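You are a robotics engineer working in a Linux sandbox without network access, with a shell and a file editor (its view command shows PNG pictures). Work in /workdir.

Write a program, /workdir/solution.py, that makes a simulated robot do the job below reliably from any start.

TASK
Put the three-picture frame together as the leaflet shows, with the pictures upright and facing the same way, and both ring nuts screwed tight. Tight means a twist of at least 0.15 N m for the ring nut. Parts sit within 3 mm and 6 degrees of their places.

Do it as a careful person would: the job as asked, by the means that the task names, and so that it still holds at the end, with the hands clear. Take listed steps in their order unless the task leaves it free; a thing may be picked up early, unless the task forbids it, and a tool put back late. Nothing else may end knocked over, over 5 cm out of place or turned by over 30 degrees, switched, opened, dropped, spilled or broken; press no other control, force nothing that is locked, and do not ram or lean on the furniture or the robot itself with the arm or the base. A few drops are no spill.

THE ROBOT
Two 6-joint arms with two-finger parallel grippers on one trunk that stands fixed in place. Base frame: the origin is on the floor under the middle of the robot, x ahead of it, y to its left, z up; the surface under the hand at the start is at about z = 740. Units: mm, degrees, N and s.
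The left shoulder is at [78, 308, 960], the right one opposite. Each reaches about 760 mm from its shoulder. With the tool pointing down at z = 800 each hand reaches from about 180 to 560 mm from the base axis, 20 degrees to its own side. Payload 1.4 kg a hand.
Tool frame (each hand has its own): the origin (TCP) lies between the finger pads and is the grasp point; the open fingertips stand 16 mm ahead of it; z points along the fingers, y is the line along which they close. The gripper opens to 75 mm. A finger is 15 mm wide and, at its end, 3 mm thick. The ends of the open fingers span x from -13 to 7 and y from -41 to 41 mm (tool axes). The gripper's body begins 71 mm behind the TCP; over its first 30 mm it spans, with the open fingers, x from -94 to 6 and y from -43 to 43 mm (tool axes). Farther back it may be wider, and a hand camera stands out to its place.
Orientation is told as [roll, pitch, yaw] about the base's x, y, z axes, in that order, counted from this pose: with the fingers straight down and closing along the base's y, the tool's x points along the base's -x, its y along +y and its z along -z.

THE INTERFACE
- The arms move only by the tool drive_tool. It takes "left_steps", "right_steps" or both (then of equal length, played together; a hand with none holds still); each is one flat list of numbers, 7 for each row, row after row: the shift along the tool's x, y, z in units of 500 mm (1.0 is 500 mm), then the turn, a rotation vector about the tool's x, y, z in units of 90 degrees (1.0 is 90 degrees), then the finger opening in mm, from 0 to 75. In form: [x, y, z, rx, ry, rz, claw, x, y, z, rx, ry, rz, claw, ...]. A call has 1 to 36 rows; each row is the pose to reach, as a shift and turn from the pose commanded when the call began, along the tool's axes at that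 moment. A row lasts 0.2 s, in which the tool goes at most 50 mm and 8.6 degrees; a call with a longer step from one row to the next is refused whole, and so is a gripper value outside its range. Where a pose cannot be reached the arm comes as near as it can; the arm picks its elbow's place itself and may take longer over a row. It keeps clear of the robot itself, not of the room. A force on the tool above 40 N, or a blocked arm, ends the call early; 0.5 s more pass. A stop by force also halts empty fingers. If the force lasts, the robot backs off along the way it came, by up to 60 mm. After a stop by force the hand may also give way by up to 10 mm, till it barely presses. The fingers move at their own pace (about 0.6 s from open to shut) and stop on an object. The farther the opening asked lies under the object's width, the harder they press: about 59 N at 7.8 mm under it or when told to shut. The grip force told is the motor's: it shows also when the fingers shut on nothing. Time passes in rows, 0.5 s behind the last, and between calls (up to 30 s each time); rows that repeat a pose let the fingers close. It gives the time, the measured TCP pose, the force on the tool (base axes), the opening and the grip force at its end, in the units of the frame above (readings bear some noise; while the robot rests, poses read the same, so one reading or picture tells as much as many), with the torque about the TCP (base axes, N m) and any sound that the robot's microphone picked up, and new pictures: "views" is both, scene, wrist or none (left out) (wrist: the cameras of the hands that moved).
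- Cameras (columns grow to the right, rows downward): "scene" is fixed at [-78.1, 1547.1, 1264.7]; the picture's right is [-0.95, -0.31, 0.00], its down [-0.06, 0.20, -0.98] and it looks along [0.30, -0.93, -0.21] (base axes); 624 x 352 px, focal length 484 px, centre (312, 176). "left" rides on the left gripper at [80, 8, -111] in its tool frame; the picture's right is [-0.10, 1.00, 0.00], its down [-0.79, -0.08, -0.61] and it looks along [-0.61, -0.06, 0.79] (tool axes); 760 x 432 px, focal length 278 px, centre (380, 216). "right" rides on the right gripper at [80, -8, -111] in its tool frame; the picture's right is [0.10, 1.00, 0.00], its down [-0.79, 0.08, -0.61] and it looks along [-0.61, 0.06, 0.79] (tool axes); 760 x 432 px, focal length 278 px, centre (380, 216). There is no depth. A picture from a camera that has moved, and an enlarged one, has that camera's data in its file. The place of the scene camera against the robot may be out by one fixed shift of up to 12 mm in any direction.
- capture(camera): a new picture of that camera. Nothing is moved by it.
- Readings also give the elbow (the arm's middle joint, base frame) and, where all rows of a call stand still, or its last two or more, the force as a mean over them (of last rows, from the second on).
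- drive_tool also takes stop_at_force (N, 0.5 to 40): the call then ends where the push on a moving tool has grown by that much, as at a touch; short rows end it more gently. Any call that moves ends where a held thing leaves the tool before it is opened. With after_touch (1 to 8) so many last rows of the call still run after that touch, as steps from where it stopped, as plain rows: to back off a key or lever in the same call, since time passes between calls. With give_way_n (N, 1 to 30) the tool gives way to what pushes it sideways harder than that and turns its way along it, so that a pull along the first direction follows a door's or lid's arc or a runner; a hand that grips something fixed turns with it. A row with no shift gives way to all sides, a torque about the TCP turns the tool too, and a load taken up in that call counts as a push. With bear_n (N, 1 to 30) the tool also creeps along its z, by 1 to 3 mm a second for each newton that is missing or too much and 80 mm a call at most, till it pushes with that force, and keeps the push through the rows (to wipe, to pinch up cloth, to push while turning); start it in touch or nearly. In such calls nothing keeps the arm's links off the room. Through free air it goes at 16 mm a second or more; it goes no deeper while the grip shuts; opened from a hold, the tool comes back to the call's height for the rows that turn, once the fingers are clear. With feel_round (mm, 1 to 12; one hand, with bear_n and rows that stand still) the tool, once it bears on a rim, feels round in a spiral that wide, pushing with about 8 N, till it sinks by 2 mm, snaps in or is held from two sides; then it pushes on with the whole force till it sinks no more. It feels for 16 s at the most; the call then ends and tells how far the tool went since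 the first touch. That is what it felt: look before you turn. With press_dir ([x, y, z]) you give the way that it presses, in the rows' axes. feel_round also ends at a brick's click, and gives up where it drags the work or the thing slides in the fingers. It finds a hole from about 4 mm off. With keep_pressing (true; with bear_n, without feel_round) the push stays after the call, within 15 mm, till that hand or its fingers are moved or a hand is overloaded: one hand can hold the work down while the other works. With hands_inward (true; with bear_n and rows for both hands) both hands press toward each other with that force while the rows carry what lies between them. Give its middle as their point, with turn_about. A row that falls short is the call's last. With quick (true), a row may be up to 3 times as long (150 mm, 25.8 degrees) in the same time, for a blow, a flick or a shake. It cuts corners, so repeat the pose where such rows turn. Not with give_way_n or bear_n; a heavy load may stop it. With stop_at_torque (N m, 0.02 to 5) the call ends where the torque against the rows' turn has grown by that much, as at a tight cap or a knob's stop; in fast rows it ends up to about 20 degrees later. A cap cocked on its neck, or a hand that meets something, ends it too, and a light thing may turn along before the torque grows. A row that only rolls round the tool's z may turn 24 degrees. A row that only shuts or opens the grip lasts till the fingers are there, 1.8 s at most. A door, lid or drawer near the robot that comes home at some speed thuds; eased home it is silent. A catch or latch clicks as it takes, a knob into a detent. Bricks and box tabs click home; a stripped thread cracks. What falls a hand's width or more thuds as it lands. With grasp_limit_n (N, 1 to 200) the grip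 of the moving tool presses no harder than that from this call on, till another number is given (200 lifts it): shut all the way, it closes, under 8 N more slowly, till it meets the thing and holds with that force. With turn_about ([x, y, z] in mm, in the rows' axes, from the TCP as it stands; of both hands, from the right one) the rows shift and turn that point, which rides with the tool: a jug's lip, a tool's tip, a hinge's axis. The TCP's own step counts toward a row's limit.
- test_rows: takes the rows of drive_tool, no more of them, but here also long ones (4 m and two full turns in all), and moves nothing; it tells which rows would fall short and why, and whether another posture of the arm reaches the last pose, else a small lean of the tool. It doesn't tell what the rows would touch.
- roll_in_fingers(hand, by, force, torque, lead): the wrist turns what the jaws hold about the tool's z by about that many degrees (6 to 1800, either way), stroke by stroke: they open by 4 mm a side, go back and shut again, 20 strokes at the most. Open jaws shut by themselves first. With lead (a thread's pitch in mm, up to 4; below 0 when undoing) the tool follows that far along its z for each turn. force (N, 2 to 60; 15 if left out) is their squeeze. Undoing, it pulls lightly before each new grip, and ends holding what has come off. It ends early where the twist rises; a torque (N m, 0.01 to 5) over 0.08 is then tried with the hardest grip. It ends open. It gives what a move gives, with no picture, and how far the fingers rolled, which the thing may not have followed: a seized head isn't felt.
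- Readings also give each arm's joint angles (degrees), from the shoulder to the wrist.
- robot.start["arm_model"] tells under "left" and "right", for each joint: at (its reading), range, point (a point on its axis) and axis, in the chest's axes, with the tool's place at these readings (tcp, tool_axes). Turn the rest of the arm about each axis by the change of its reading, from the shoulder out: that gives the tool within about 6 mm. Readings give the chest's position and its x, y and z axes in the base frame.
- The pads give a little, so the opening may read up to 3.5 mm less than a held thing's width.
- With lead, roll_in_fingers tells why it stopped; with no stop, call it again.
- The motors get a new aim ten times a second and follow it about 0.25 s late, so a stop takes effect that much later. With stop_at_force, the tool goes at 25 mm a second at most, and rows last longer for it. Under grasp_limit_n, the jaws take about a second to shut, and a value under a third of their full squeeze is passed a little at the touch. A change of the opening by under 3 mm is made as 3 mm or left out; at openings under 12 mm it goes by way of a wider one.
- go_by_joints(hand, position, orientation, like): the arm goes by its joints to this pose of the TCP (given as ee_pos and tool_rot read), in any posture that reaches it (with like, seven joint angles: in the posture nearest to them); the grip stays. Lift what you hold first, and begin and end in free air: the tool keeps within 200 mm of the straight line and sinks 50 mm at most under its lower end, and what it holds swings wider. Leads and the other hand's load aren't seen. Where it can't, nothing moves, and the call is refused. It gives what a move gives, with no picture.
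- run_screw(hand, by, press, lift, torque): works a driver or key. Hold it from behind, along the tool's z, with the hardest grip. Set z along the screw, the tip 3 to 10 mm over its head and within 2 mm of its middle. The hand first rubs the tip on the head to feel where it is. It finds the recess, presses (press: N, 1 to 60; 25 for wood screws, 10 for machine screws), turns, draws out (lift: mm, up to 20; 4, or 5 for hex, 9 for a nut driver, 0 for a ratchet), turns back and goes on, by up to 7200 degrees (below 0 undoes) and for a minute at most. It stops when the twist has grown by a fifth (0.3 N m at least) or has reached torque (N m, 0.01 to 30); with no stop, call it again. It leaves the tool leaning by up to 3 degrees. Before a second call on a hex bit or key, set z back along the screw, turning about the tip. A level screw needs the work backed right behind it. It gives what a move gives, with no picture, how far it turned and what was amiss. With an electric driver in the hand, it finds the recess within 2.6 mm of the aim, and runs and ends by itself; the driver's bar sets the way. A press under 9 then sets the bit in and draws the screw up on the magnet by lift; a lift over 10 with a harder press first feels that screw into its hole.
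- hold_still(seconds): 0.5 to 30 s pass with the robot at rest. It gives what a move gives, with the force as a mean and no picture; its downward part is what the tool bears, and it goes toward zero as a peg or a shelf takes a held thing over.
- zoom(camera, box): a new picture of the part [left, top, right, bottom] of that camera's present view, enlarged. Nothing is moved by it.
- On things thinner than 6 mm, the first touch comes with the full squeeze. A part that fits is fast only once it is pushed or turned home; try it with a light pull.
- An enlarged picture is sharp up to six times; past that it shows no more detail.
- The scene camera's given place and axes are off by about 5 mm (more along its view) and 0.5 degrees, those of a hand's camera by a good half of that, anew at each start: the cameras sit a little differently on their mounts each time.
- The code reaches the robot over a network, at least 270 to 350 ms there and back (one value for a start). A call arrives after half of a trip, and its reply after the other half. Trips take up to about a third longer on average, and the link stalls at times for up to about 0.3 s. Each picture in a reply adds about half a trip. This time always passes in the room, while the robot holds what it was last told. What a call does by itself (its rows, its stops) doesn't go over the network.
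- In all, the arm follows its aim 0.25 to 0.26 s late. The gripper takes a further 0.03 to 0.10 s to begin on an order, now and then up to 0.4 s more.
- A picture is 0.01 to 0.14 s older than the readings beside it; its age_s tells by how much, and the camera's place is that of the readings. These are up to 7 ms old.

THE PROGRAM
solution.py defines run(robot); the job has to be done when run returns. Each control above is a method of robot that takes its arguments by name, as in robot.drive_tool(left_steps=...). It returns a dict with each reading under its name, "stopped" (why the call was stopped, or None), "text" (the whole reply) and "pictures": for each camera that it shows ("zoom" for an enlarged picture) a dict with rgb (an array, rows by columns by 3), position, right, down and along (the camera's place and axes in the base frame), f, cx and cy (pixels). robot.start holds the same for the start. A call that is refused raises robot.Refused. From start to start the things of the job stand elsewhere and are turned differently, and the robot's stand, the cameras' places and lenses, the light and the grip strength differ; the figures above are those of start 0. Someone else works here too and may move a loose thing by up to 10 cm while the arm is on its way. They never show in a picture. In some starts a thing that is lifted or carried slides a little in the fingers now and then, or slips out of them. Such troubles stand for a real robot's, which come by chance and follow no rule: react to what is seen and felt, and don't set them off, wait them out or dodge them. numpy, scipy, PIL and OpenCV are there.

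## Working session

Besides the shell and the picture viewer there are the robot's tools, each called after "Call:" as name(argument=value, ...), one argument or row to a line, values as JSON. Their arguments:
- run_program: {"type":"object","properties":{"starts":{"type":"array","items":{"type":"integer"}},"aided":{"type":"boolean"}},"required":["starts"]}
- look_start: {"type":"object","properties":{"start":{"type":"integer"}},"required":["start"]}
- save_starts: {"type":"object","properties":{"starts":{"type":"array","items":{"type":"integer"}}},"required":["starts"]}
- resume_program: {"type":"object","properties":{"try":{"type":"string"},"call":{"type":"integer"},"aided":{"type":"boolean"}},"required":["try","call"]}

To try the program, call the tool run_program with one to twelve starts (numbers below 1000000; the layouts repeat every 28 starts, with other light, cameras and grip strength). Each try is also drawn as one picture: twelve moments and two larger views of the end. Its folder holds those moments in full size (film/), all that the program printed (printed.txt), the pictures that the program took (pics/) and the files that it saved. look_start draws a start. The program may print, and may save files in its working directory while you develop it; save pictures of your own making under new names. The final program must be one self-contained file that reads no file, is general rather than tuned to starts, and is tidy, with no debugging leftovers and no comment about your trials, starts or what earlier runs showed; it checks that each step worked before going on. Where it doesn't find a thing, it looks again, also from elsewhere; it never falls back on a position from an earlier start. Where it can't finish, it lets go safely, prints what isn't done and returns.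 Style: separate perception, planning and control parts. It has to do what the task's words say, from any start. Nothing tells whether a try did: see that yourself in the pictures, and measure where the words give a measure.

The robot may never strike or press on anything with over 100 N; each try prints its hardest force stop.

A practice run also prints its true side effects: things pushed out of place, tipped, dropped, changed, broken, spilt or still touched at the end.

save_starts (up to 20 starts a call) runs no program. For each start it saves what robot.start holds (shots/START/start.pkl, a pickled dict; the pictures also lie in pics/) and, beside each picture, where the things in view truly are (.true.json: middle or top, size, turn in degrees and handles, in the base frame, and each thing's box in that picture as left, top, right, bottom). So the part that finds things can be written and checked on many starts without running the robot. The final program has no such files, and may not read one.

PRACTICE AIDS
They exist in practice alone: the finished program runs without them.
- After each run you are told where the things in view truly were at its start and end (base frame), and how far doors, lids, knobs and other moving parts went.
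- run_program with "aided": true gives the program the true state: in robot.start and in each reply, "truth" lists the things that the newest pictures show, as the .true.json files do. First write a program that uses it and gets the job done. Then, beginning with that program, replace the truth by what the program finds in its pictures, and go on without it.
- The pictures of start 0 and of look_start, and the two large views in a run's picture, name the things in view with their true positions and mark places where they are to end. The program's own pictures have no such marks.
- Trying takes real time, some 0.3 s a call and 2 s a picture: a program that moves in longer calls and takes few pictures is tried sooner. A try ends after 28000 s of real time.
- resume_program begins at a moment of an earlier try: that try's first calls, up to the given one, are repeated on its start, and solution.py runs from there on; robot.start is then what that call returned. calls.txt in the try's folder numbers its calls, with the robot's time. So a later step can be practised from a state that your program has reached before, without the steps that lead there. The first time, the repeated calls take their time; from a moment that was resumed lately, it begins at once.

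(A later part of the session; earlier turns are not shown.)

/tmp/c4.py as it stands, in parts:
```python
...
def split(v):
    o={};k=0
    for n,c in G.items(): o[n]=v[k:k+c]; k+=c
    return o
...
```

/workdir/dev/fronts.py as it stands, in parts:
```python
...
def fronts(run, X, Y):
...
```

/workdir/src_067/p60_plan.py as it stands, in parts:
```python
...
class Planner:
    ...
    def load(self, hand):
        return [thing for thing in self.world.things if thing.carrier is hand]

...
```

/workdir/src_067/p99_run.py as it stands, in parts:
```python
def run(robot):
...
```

View /workdir/view/fronts.png

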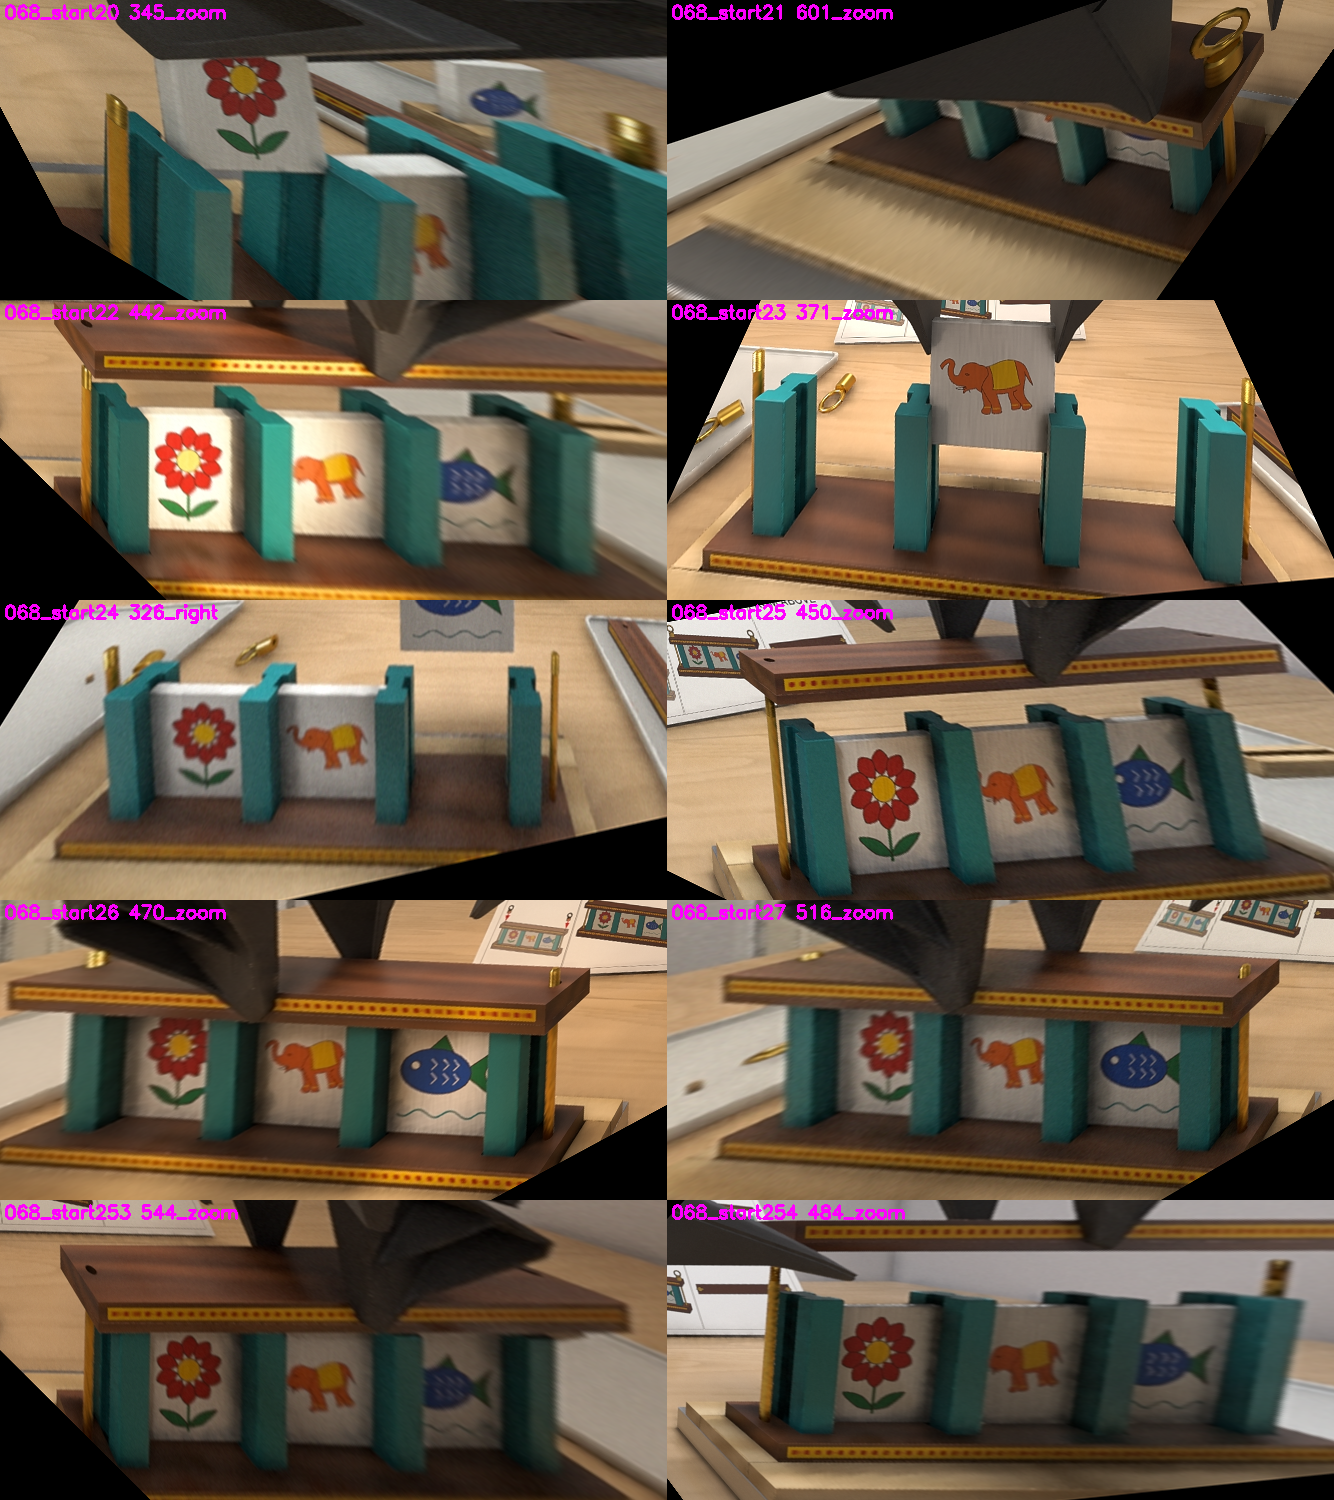

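```bash
cd /workdir && cat > dev/fronts2.py <<'E'
import sys, glob, json, cv2, numpy as np
def views(run):
    for f in sorted(glob.glob(run + '/pics/*.json'), key=lambda f: int(f.split('/')[-1].split('_')[0])):
        j = json.load(open(f)); yield f, j, np.array(j['position']), np.array([j['right'], j['down'], j['along']])
def warp(f, j, p, R, P):
    c = (P - p) @ R.T
    u = np.float32(j['f'] * c[..., :2] / np.maximum(c[..., 2:], 1) + (j['cx'], j['cy']))
    return cv2.remap(cv2.imread(f[:-5] + '.png'), u[..., 0], u[..., 1], cv2.INTER_CUBIC)
def front(run, X, Y):
    best = []
    for f, j, p, R in views(run):
        if p[0] > X - 90 or int(f.split('/')[-1].split('_')[0]) < 380: continue
        ys, zs = np.meshgrid(np.arange(130, -130, -2.), np.arange(850, 770, -2.))
        im = np.float32(warp(f, j, p, R, np.dstack([0 * ys + X, Y + ys, zs]))) + 8
        blue = (im[..., 0] > 1.5 * im[..., 1]) & (im[..., 0] > 1.5 * im[..., 2]); red = (im[..., 2] > 2.6 * im[..., 1])
        best.append((min(blue[:, 85:].sum(), red[:, :45].sum()), f, j, p, R))
    _, f, j, p, R = max(best, key=lambda b: b[0])
    ys, zs = np.meshgrid(np.arange(200, -200, -.6), np.arange(915, 735, -.6))
    img = warp(f, j, p, R, np.dstack([0 * ys + X, Y + ys, zs]))
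    cv2.putText(img, run.split('/')[-1] + ' ' + f.split('/')[-1][:-5], (4, 18), 0, .6, (255, 0, 255), 2)
    return img
out = [front('runs/' + r, *map(float, (x, y))) for r, x, y in (s.split(',') for s in sys.argv[1:])]
if len(out) % 2: out.append(0 * out[0])
cv2.imwrite('view/fronts.png', np.vstack([np.hstack(out[k:k + 2]) for k in range(0, len(out), 2)]))
E
python3 dev/fronts2.py 068_start20,415,20 068_start21,415,-30 068_start23,465,-30 068_start24,465,20
python3 - <<'E'
import cv2, numpy as np, glob
out=[]
for s in range(20,28):
    im=cv2.imread(sorted(glob.glob(f'runs/068_start{s}/film/*.png'))[-1])
    h,w=im.shape[:2]
    c=cv2.resize(im[int(.05*h):int(.7*h), int(.52*w):int(.88*w)],(400,406),interpolation=cv2.INTER_CUBIC)
    cv2.putText(c,str(s),(4,18),0,.6,(255,0,255),2); out.append(c)
print(h,w)
cv2.imwrite('view/leaflets.png',np.vstack([np.hstack(out[:4]),np.hstack(out[4:])]))
E
```

```text
400 640
```

View /workdir/view/fronts.png

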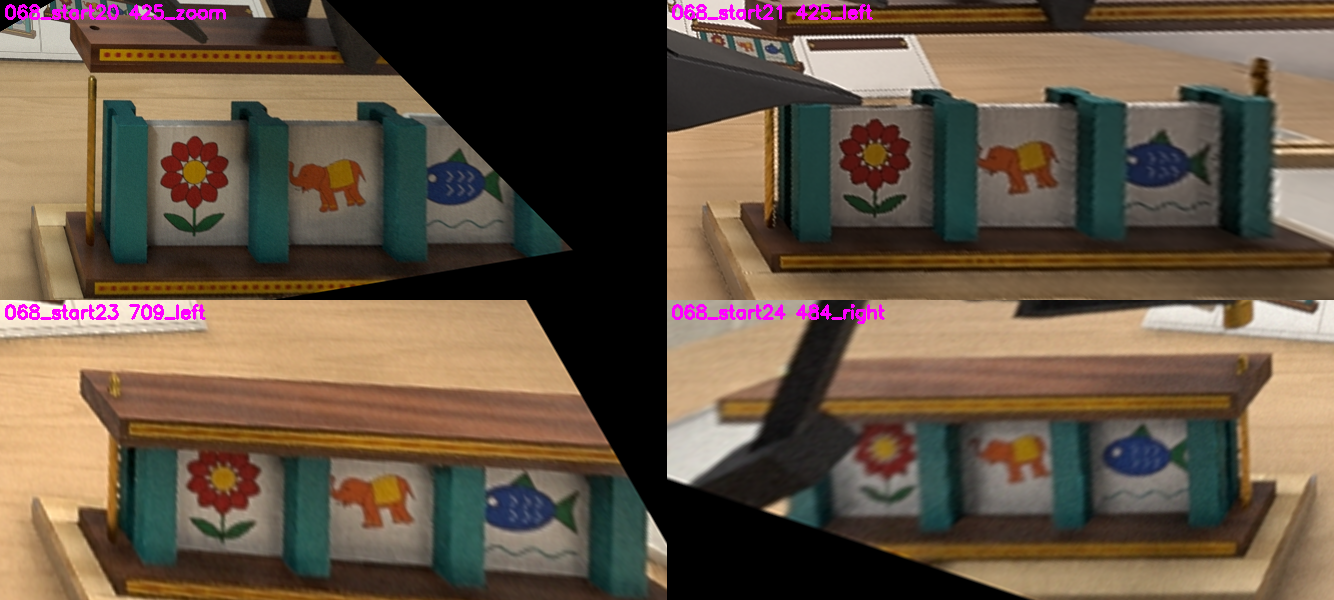

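View /workdir/view/leaflets.png

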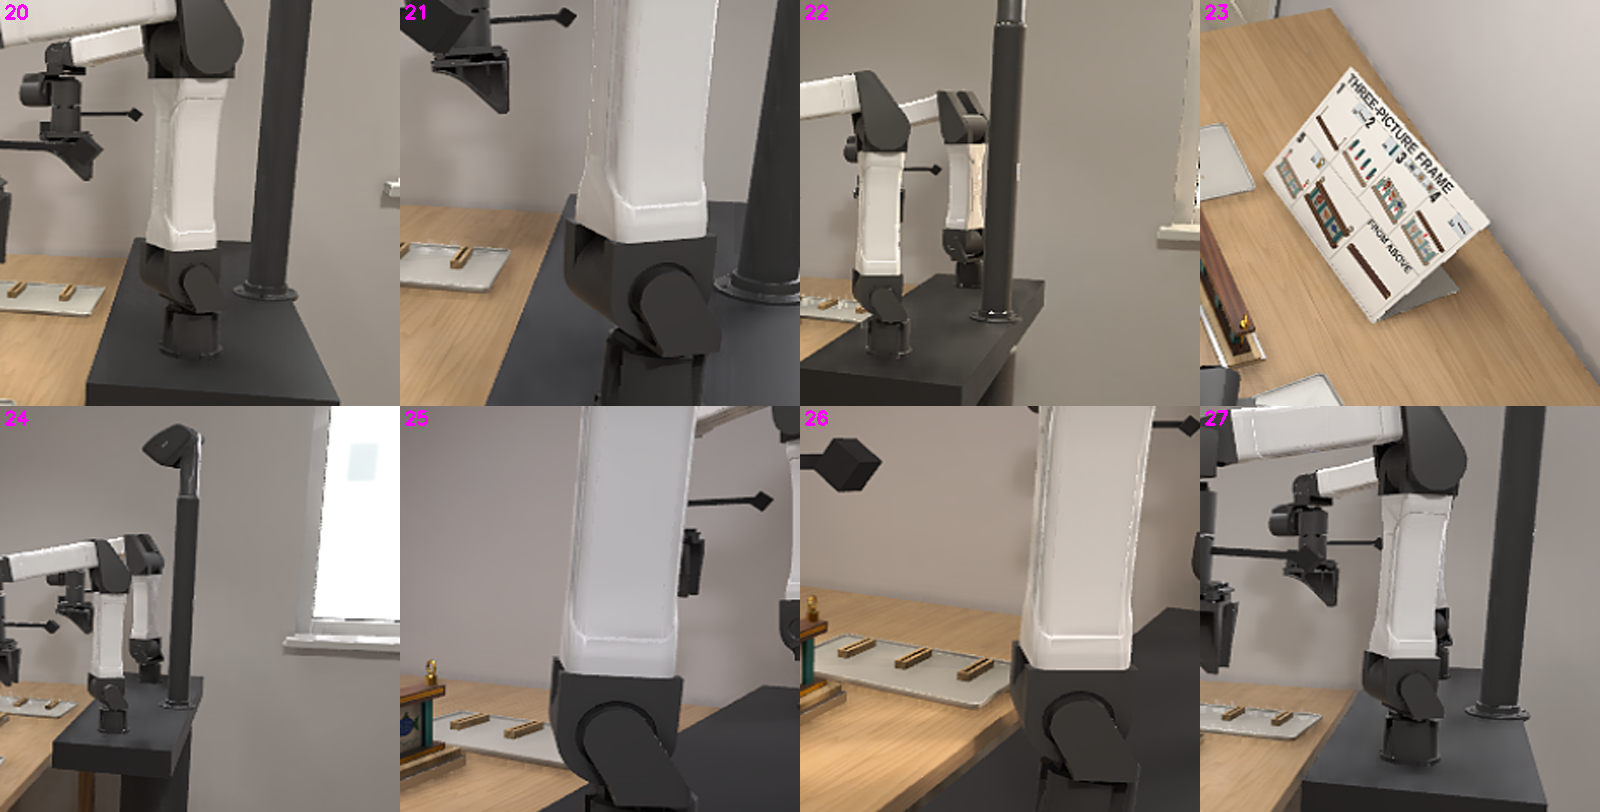

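```bash
cd /workdir && python3 - <<'E'
import cv2, numpy as np, glob, json
out=[]
for s,(X,Y) in zip(range(20,28),[(415,20),(415,-30),(465,-80),(465,-30),(465,20),(515,-30),(515,70),(465,70)]):
    best=None
    for f in sorted(glob.glob(f'runs/068_start{s}/pics/*.json')):
        if 'zoom' in f or 'scene' in f: continue
        j=json.load(open(f)); p=np.array(j['position']); R=np.array([j['right'],j['down'],j['along']])
        c=(np.array([(X+270,Y+y,z) for y in(-130,130) for z in (760,900)])-p)@R.T
        u=j['f']*c[:,:2]/c[:,2:]+(j['cx'],j['cy'])
        if (c[:,2]<50).any() or (u<0).any() or (u>(760,432)).any(): continue
        ys,zs=np.meshgrid(np.arange(220,-220,-1.1),np.arange(1010,730,-1.1))
        c=(np.dstack([X+250+(zs-740)*.5,Y+ys,zs])-p)@R.T
        u=np.float32(j['f']*c[...,:2]/np.maximum(c[...,2:],1)+(j['cx'],j['cy']))
        im=cv2.remap(cv2.imread(f[:-5]+'.png'),u[...,0],u[...,1],cv2.INTER_CUBIC)
        sc=(im.min(2)>110).mean()/np.linalg.norm(p-(X+300,Y,850))**.5
        if best is None or sc>best[0]: best=sc,im
    c=cv2.resize(best[1],None,fx=1.6,fy=1.6,interpolation=cv2.INTER_CUBIC); cv2.putText(c,str(s),(4,18),0,.6,(255,0,255),2); out.append(c)
cv2.imwrite('view/leaflets.png',np.vstack([np.hstack(out[k:k+2]) for k in range(0,8,2)]))
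E
```

```text
(no output)
```

View /workdir/view/leaflets.png

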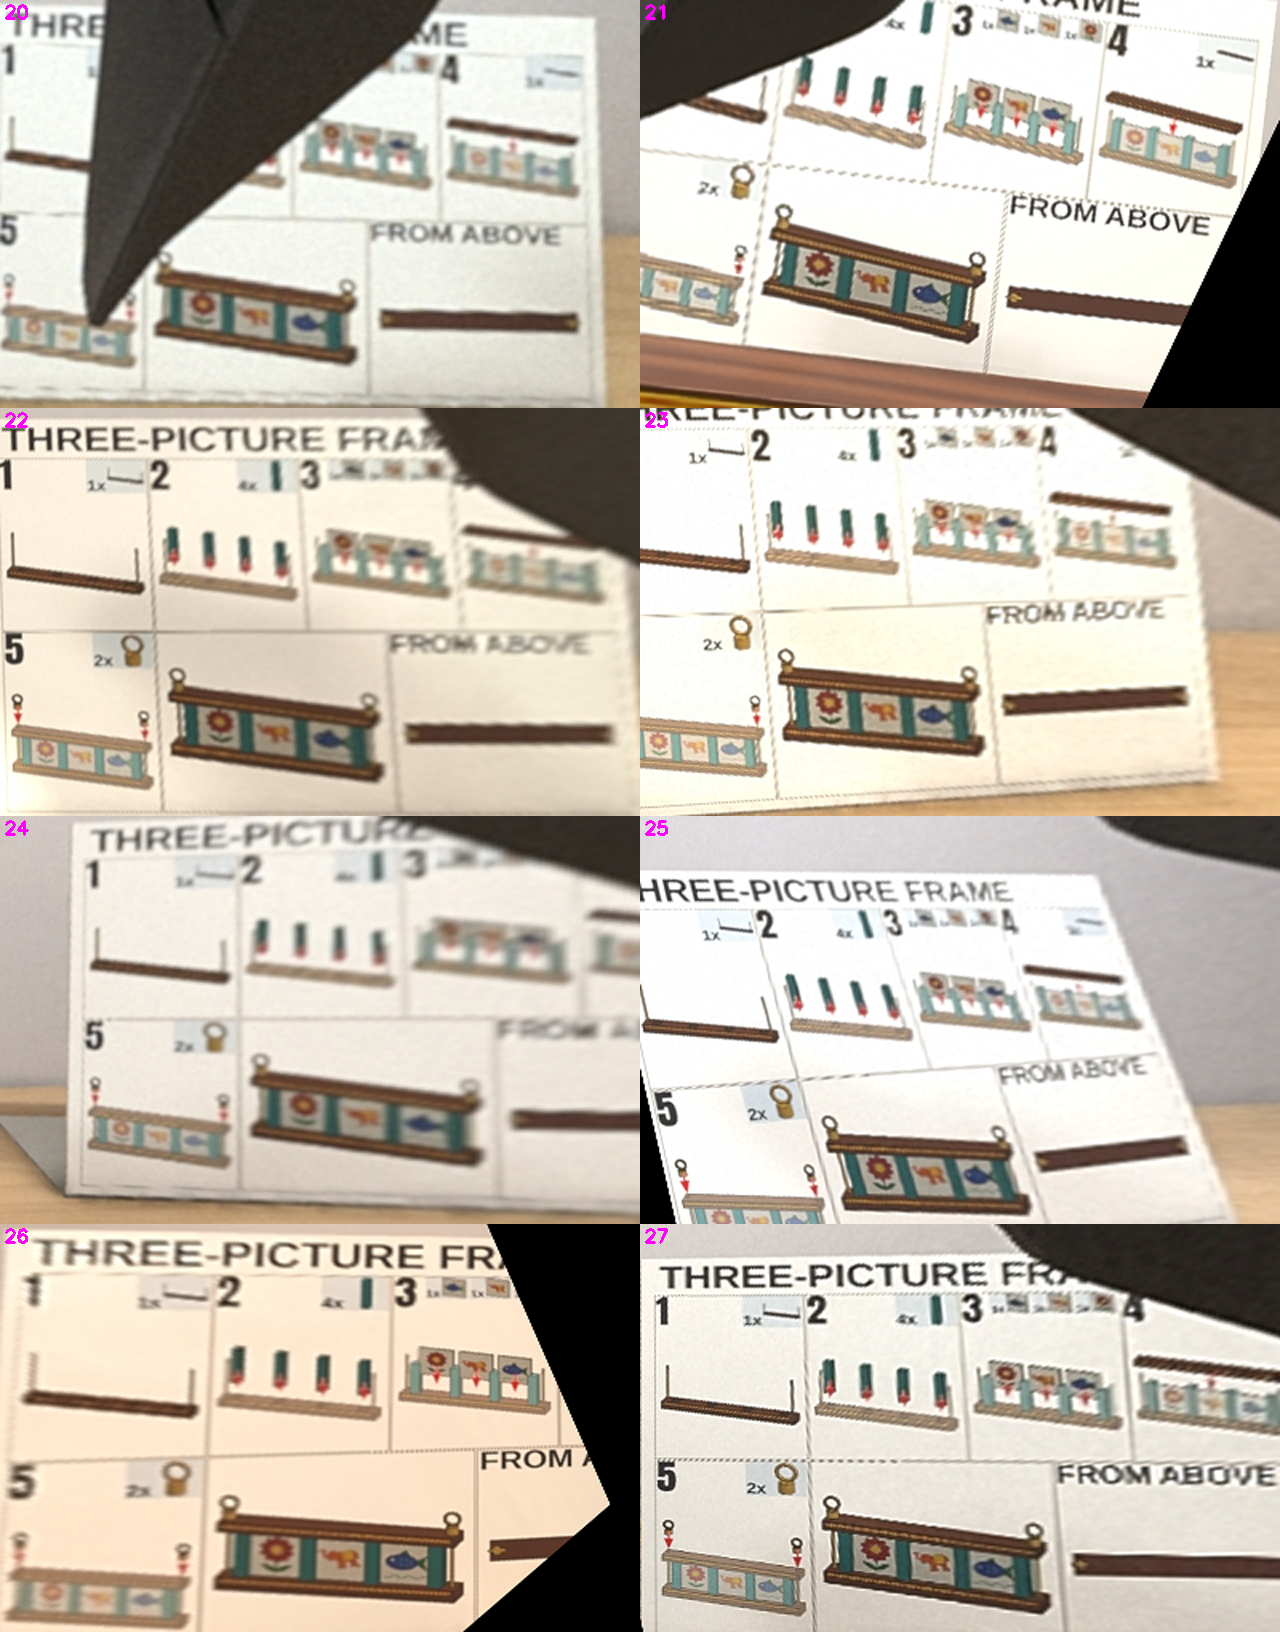

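```bash
cd /workdir && md5sum solution.py runs/068_start20/solution.py; for s in 20 21 23; do echo "== $s"; grep -n 'go_by_joints\|stop' runs/068_start$s/calls.txt | cut -c1-150; done; ls runs/068_start23/pics | grep png | awk -F_ '$1>50 && $1<75' | tr '\n' ' '
```

```text
3d084fa02d2590044c97ccab7f7029da  solution.py
3d084fa02d2590044c97ccab7f7029da  runs/068_start20/solution.py
== 20
1:1 0.9 s go_by_joints
2:2 1.9 s go_by_joints
589:589 1119.6 s go_by_joints
== 21
1:1 0.9 s go_by_joints
2:2 2.0 s go_by_joints
== 23
1:1 0.9 s go_by_joints
2:2 2.0 s go_by_joints
61:61 111.5 s go_by_joints
638:638 1211.7 s go_by_joints
052_left.png 055_left.png 059_right.png 061_right.png 067_zoom.png 069_zoom.png 074_zoom.png 
```

```bash
cd /workdir && python3 - <<'E'
import cv2, numpy as np, glob
def pic_at(run, call):
    lines=[l.split() for l in open(f'runs/{run}/calls.txt') if l[0].isdigit()]
    n=sum(1 for l in lines if int(l[0])<call and l[3] in('zoom','capture'))
    fs=sorted(glob.glob(f'runs/{run}/pics/*.png'), key=lambda f:int(f.split('/')[-1].split('_')[0]))
    fs=[f for f in fs if not f.split('/')[-1].startswith('000_')]
    print(run,call,n,len(fs),sum(1 for l in lines if l[3] in('zoom','capture')))
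    return fs[n-1],fs[n]
out=[]
for run,call in(('068_start20',589),('068_start23',61),('068_start23',638)):
    row=[]
    for f in pic_at(run,call):
        im=np.ascontiguousarray(cv2.resize(cv2.imread(f),(608,346))[::-1,::-1]); cv2.putText(im,run+' '+f.split('/')[-1],(4,18),0,.6,(255,0,255),2); row.append(im)
    out.append(np.hstack(row))
cv2.imwrite('view/slips.png',np.vstack(out))
E
```

```text
068_start20 589 250 314 314
068_start23 61 31 311 311
068_start23 638 262 311 311
```

View /workdir/view/slips.png

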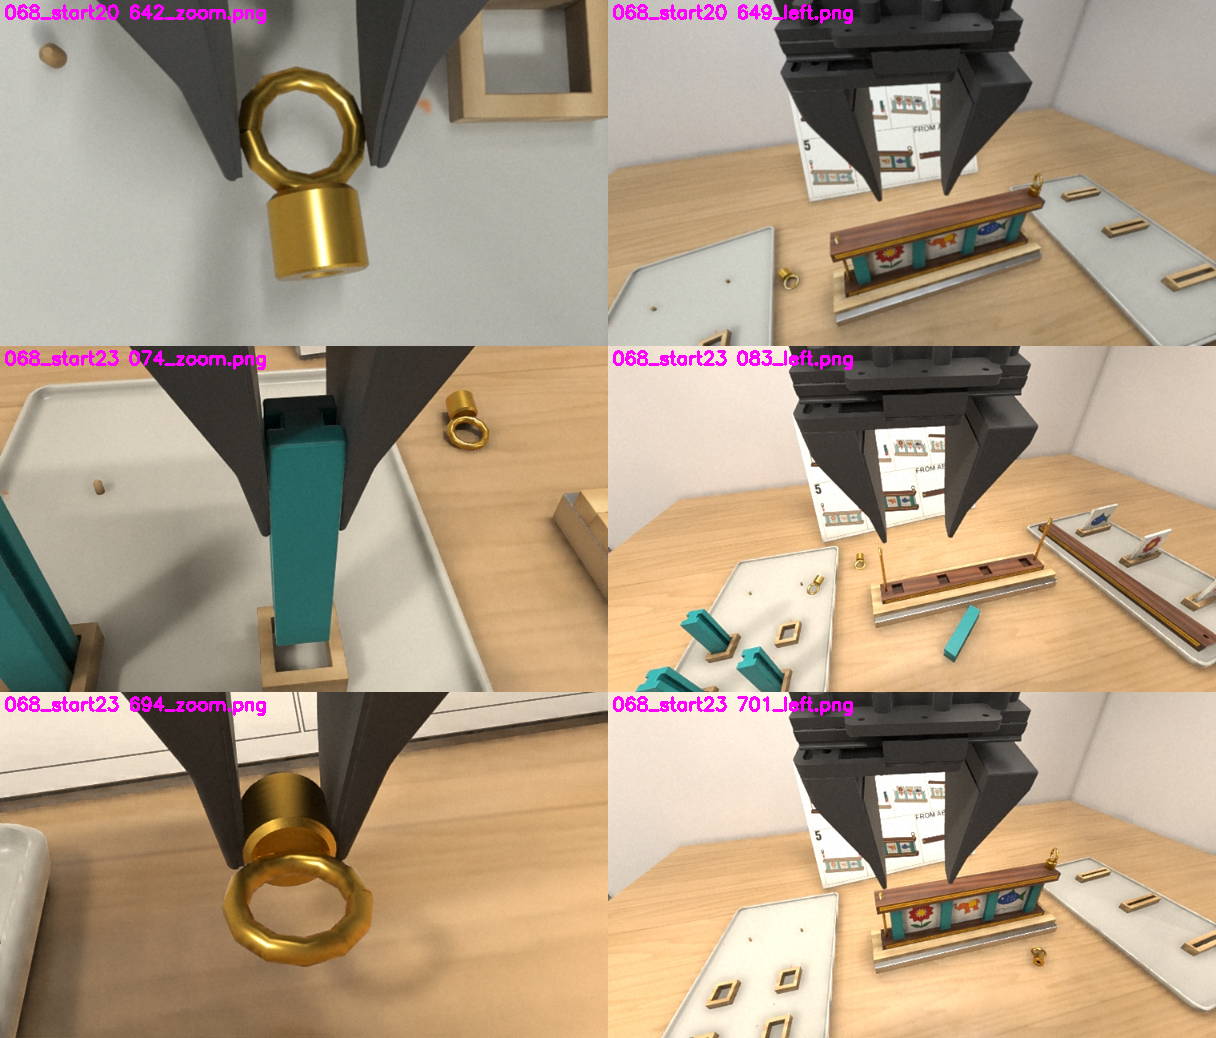

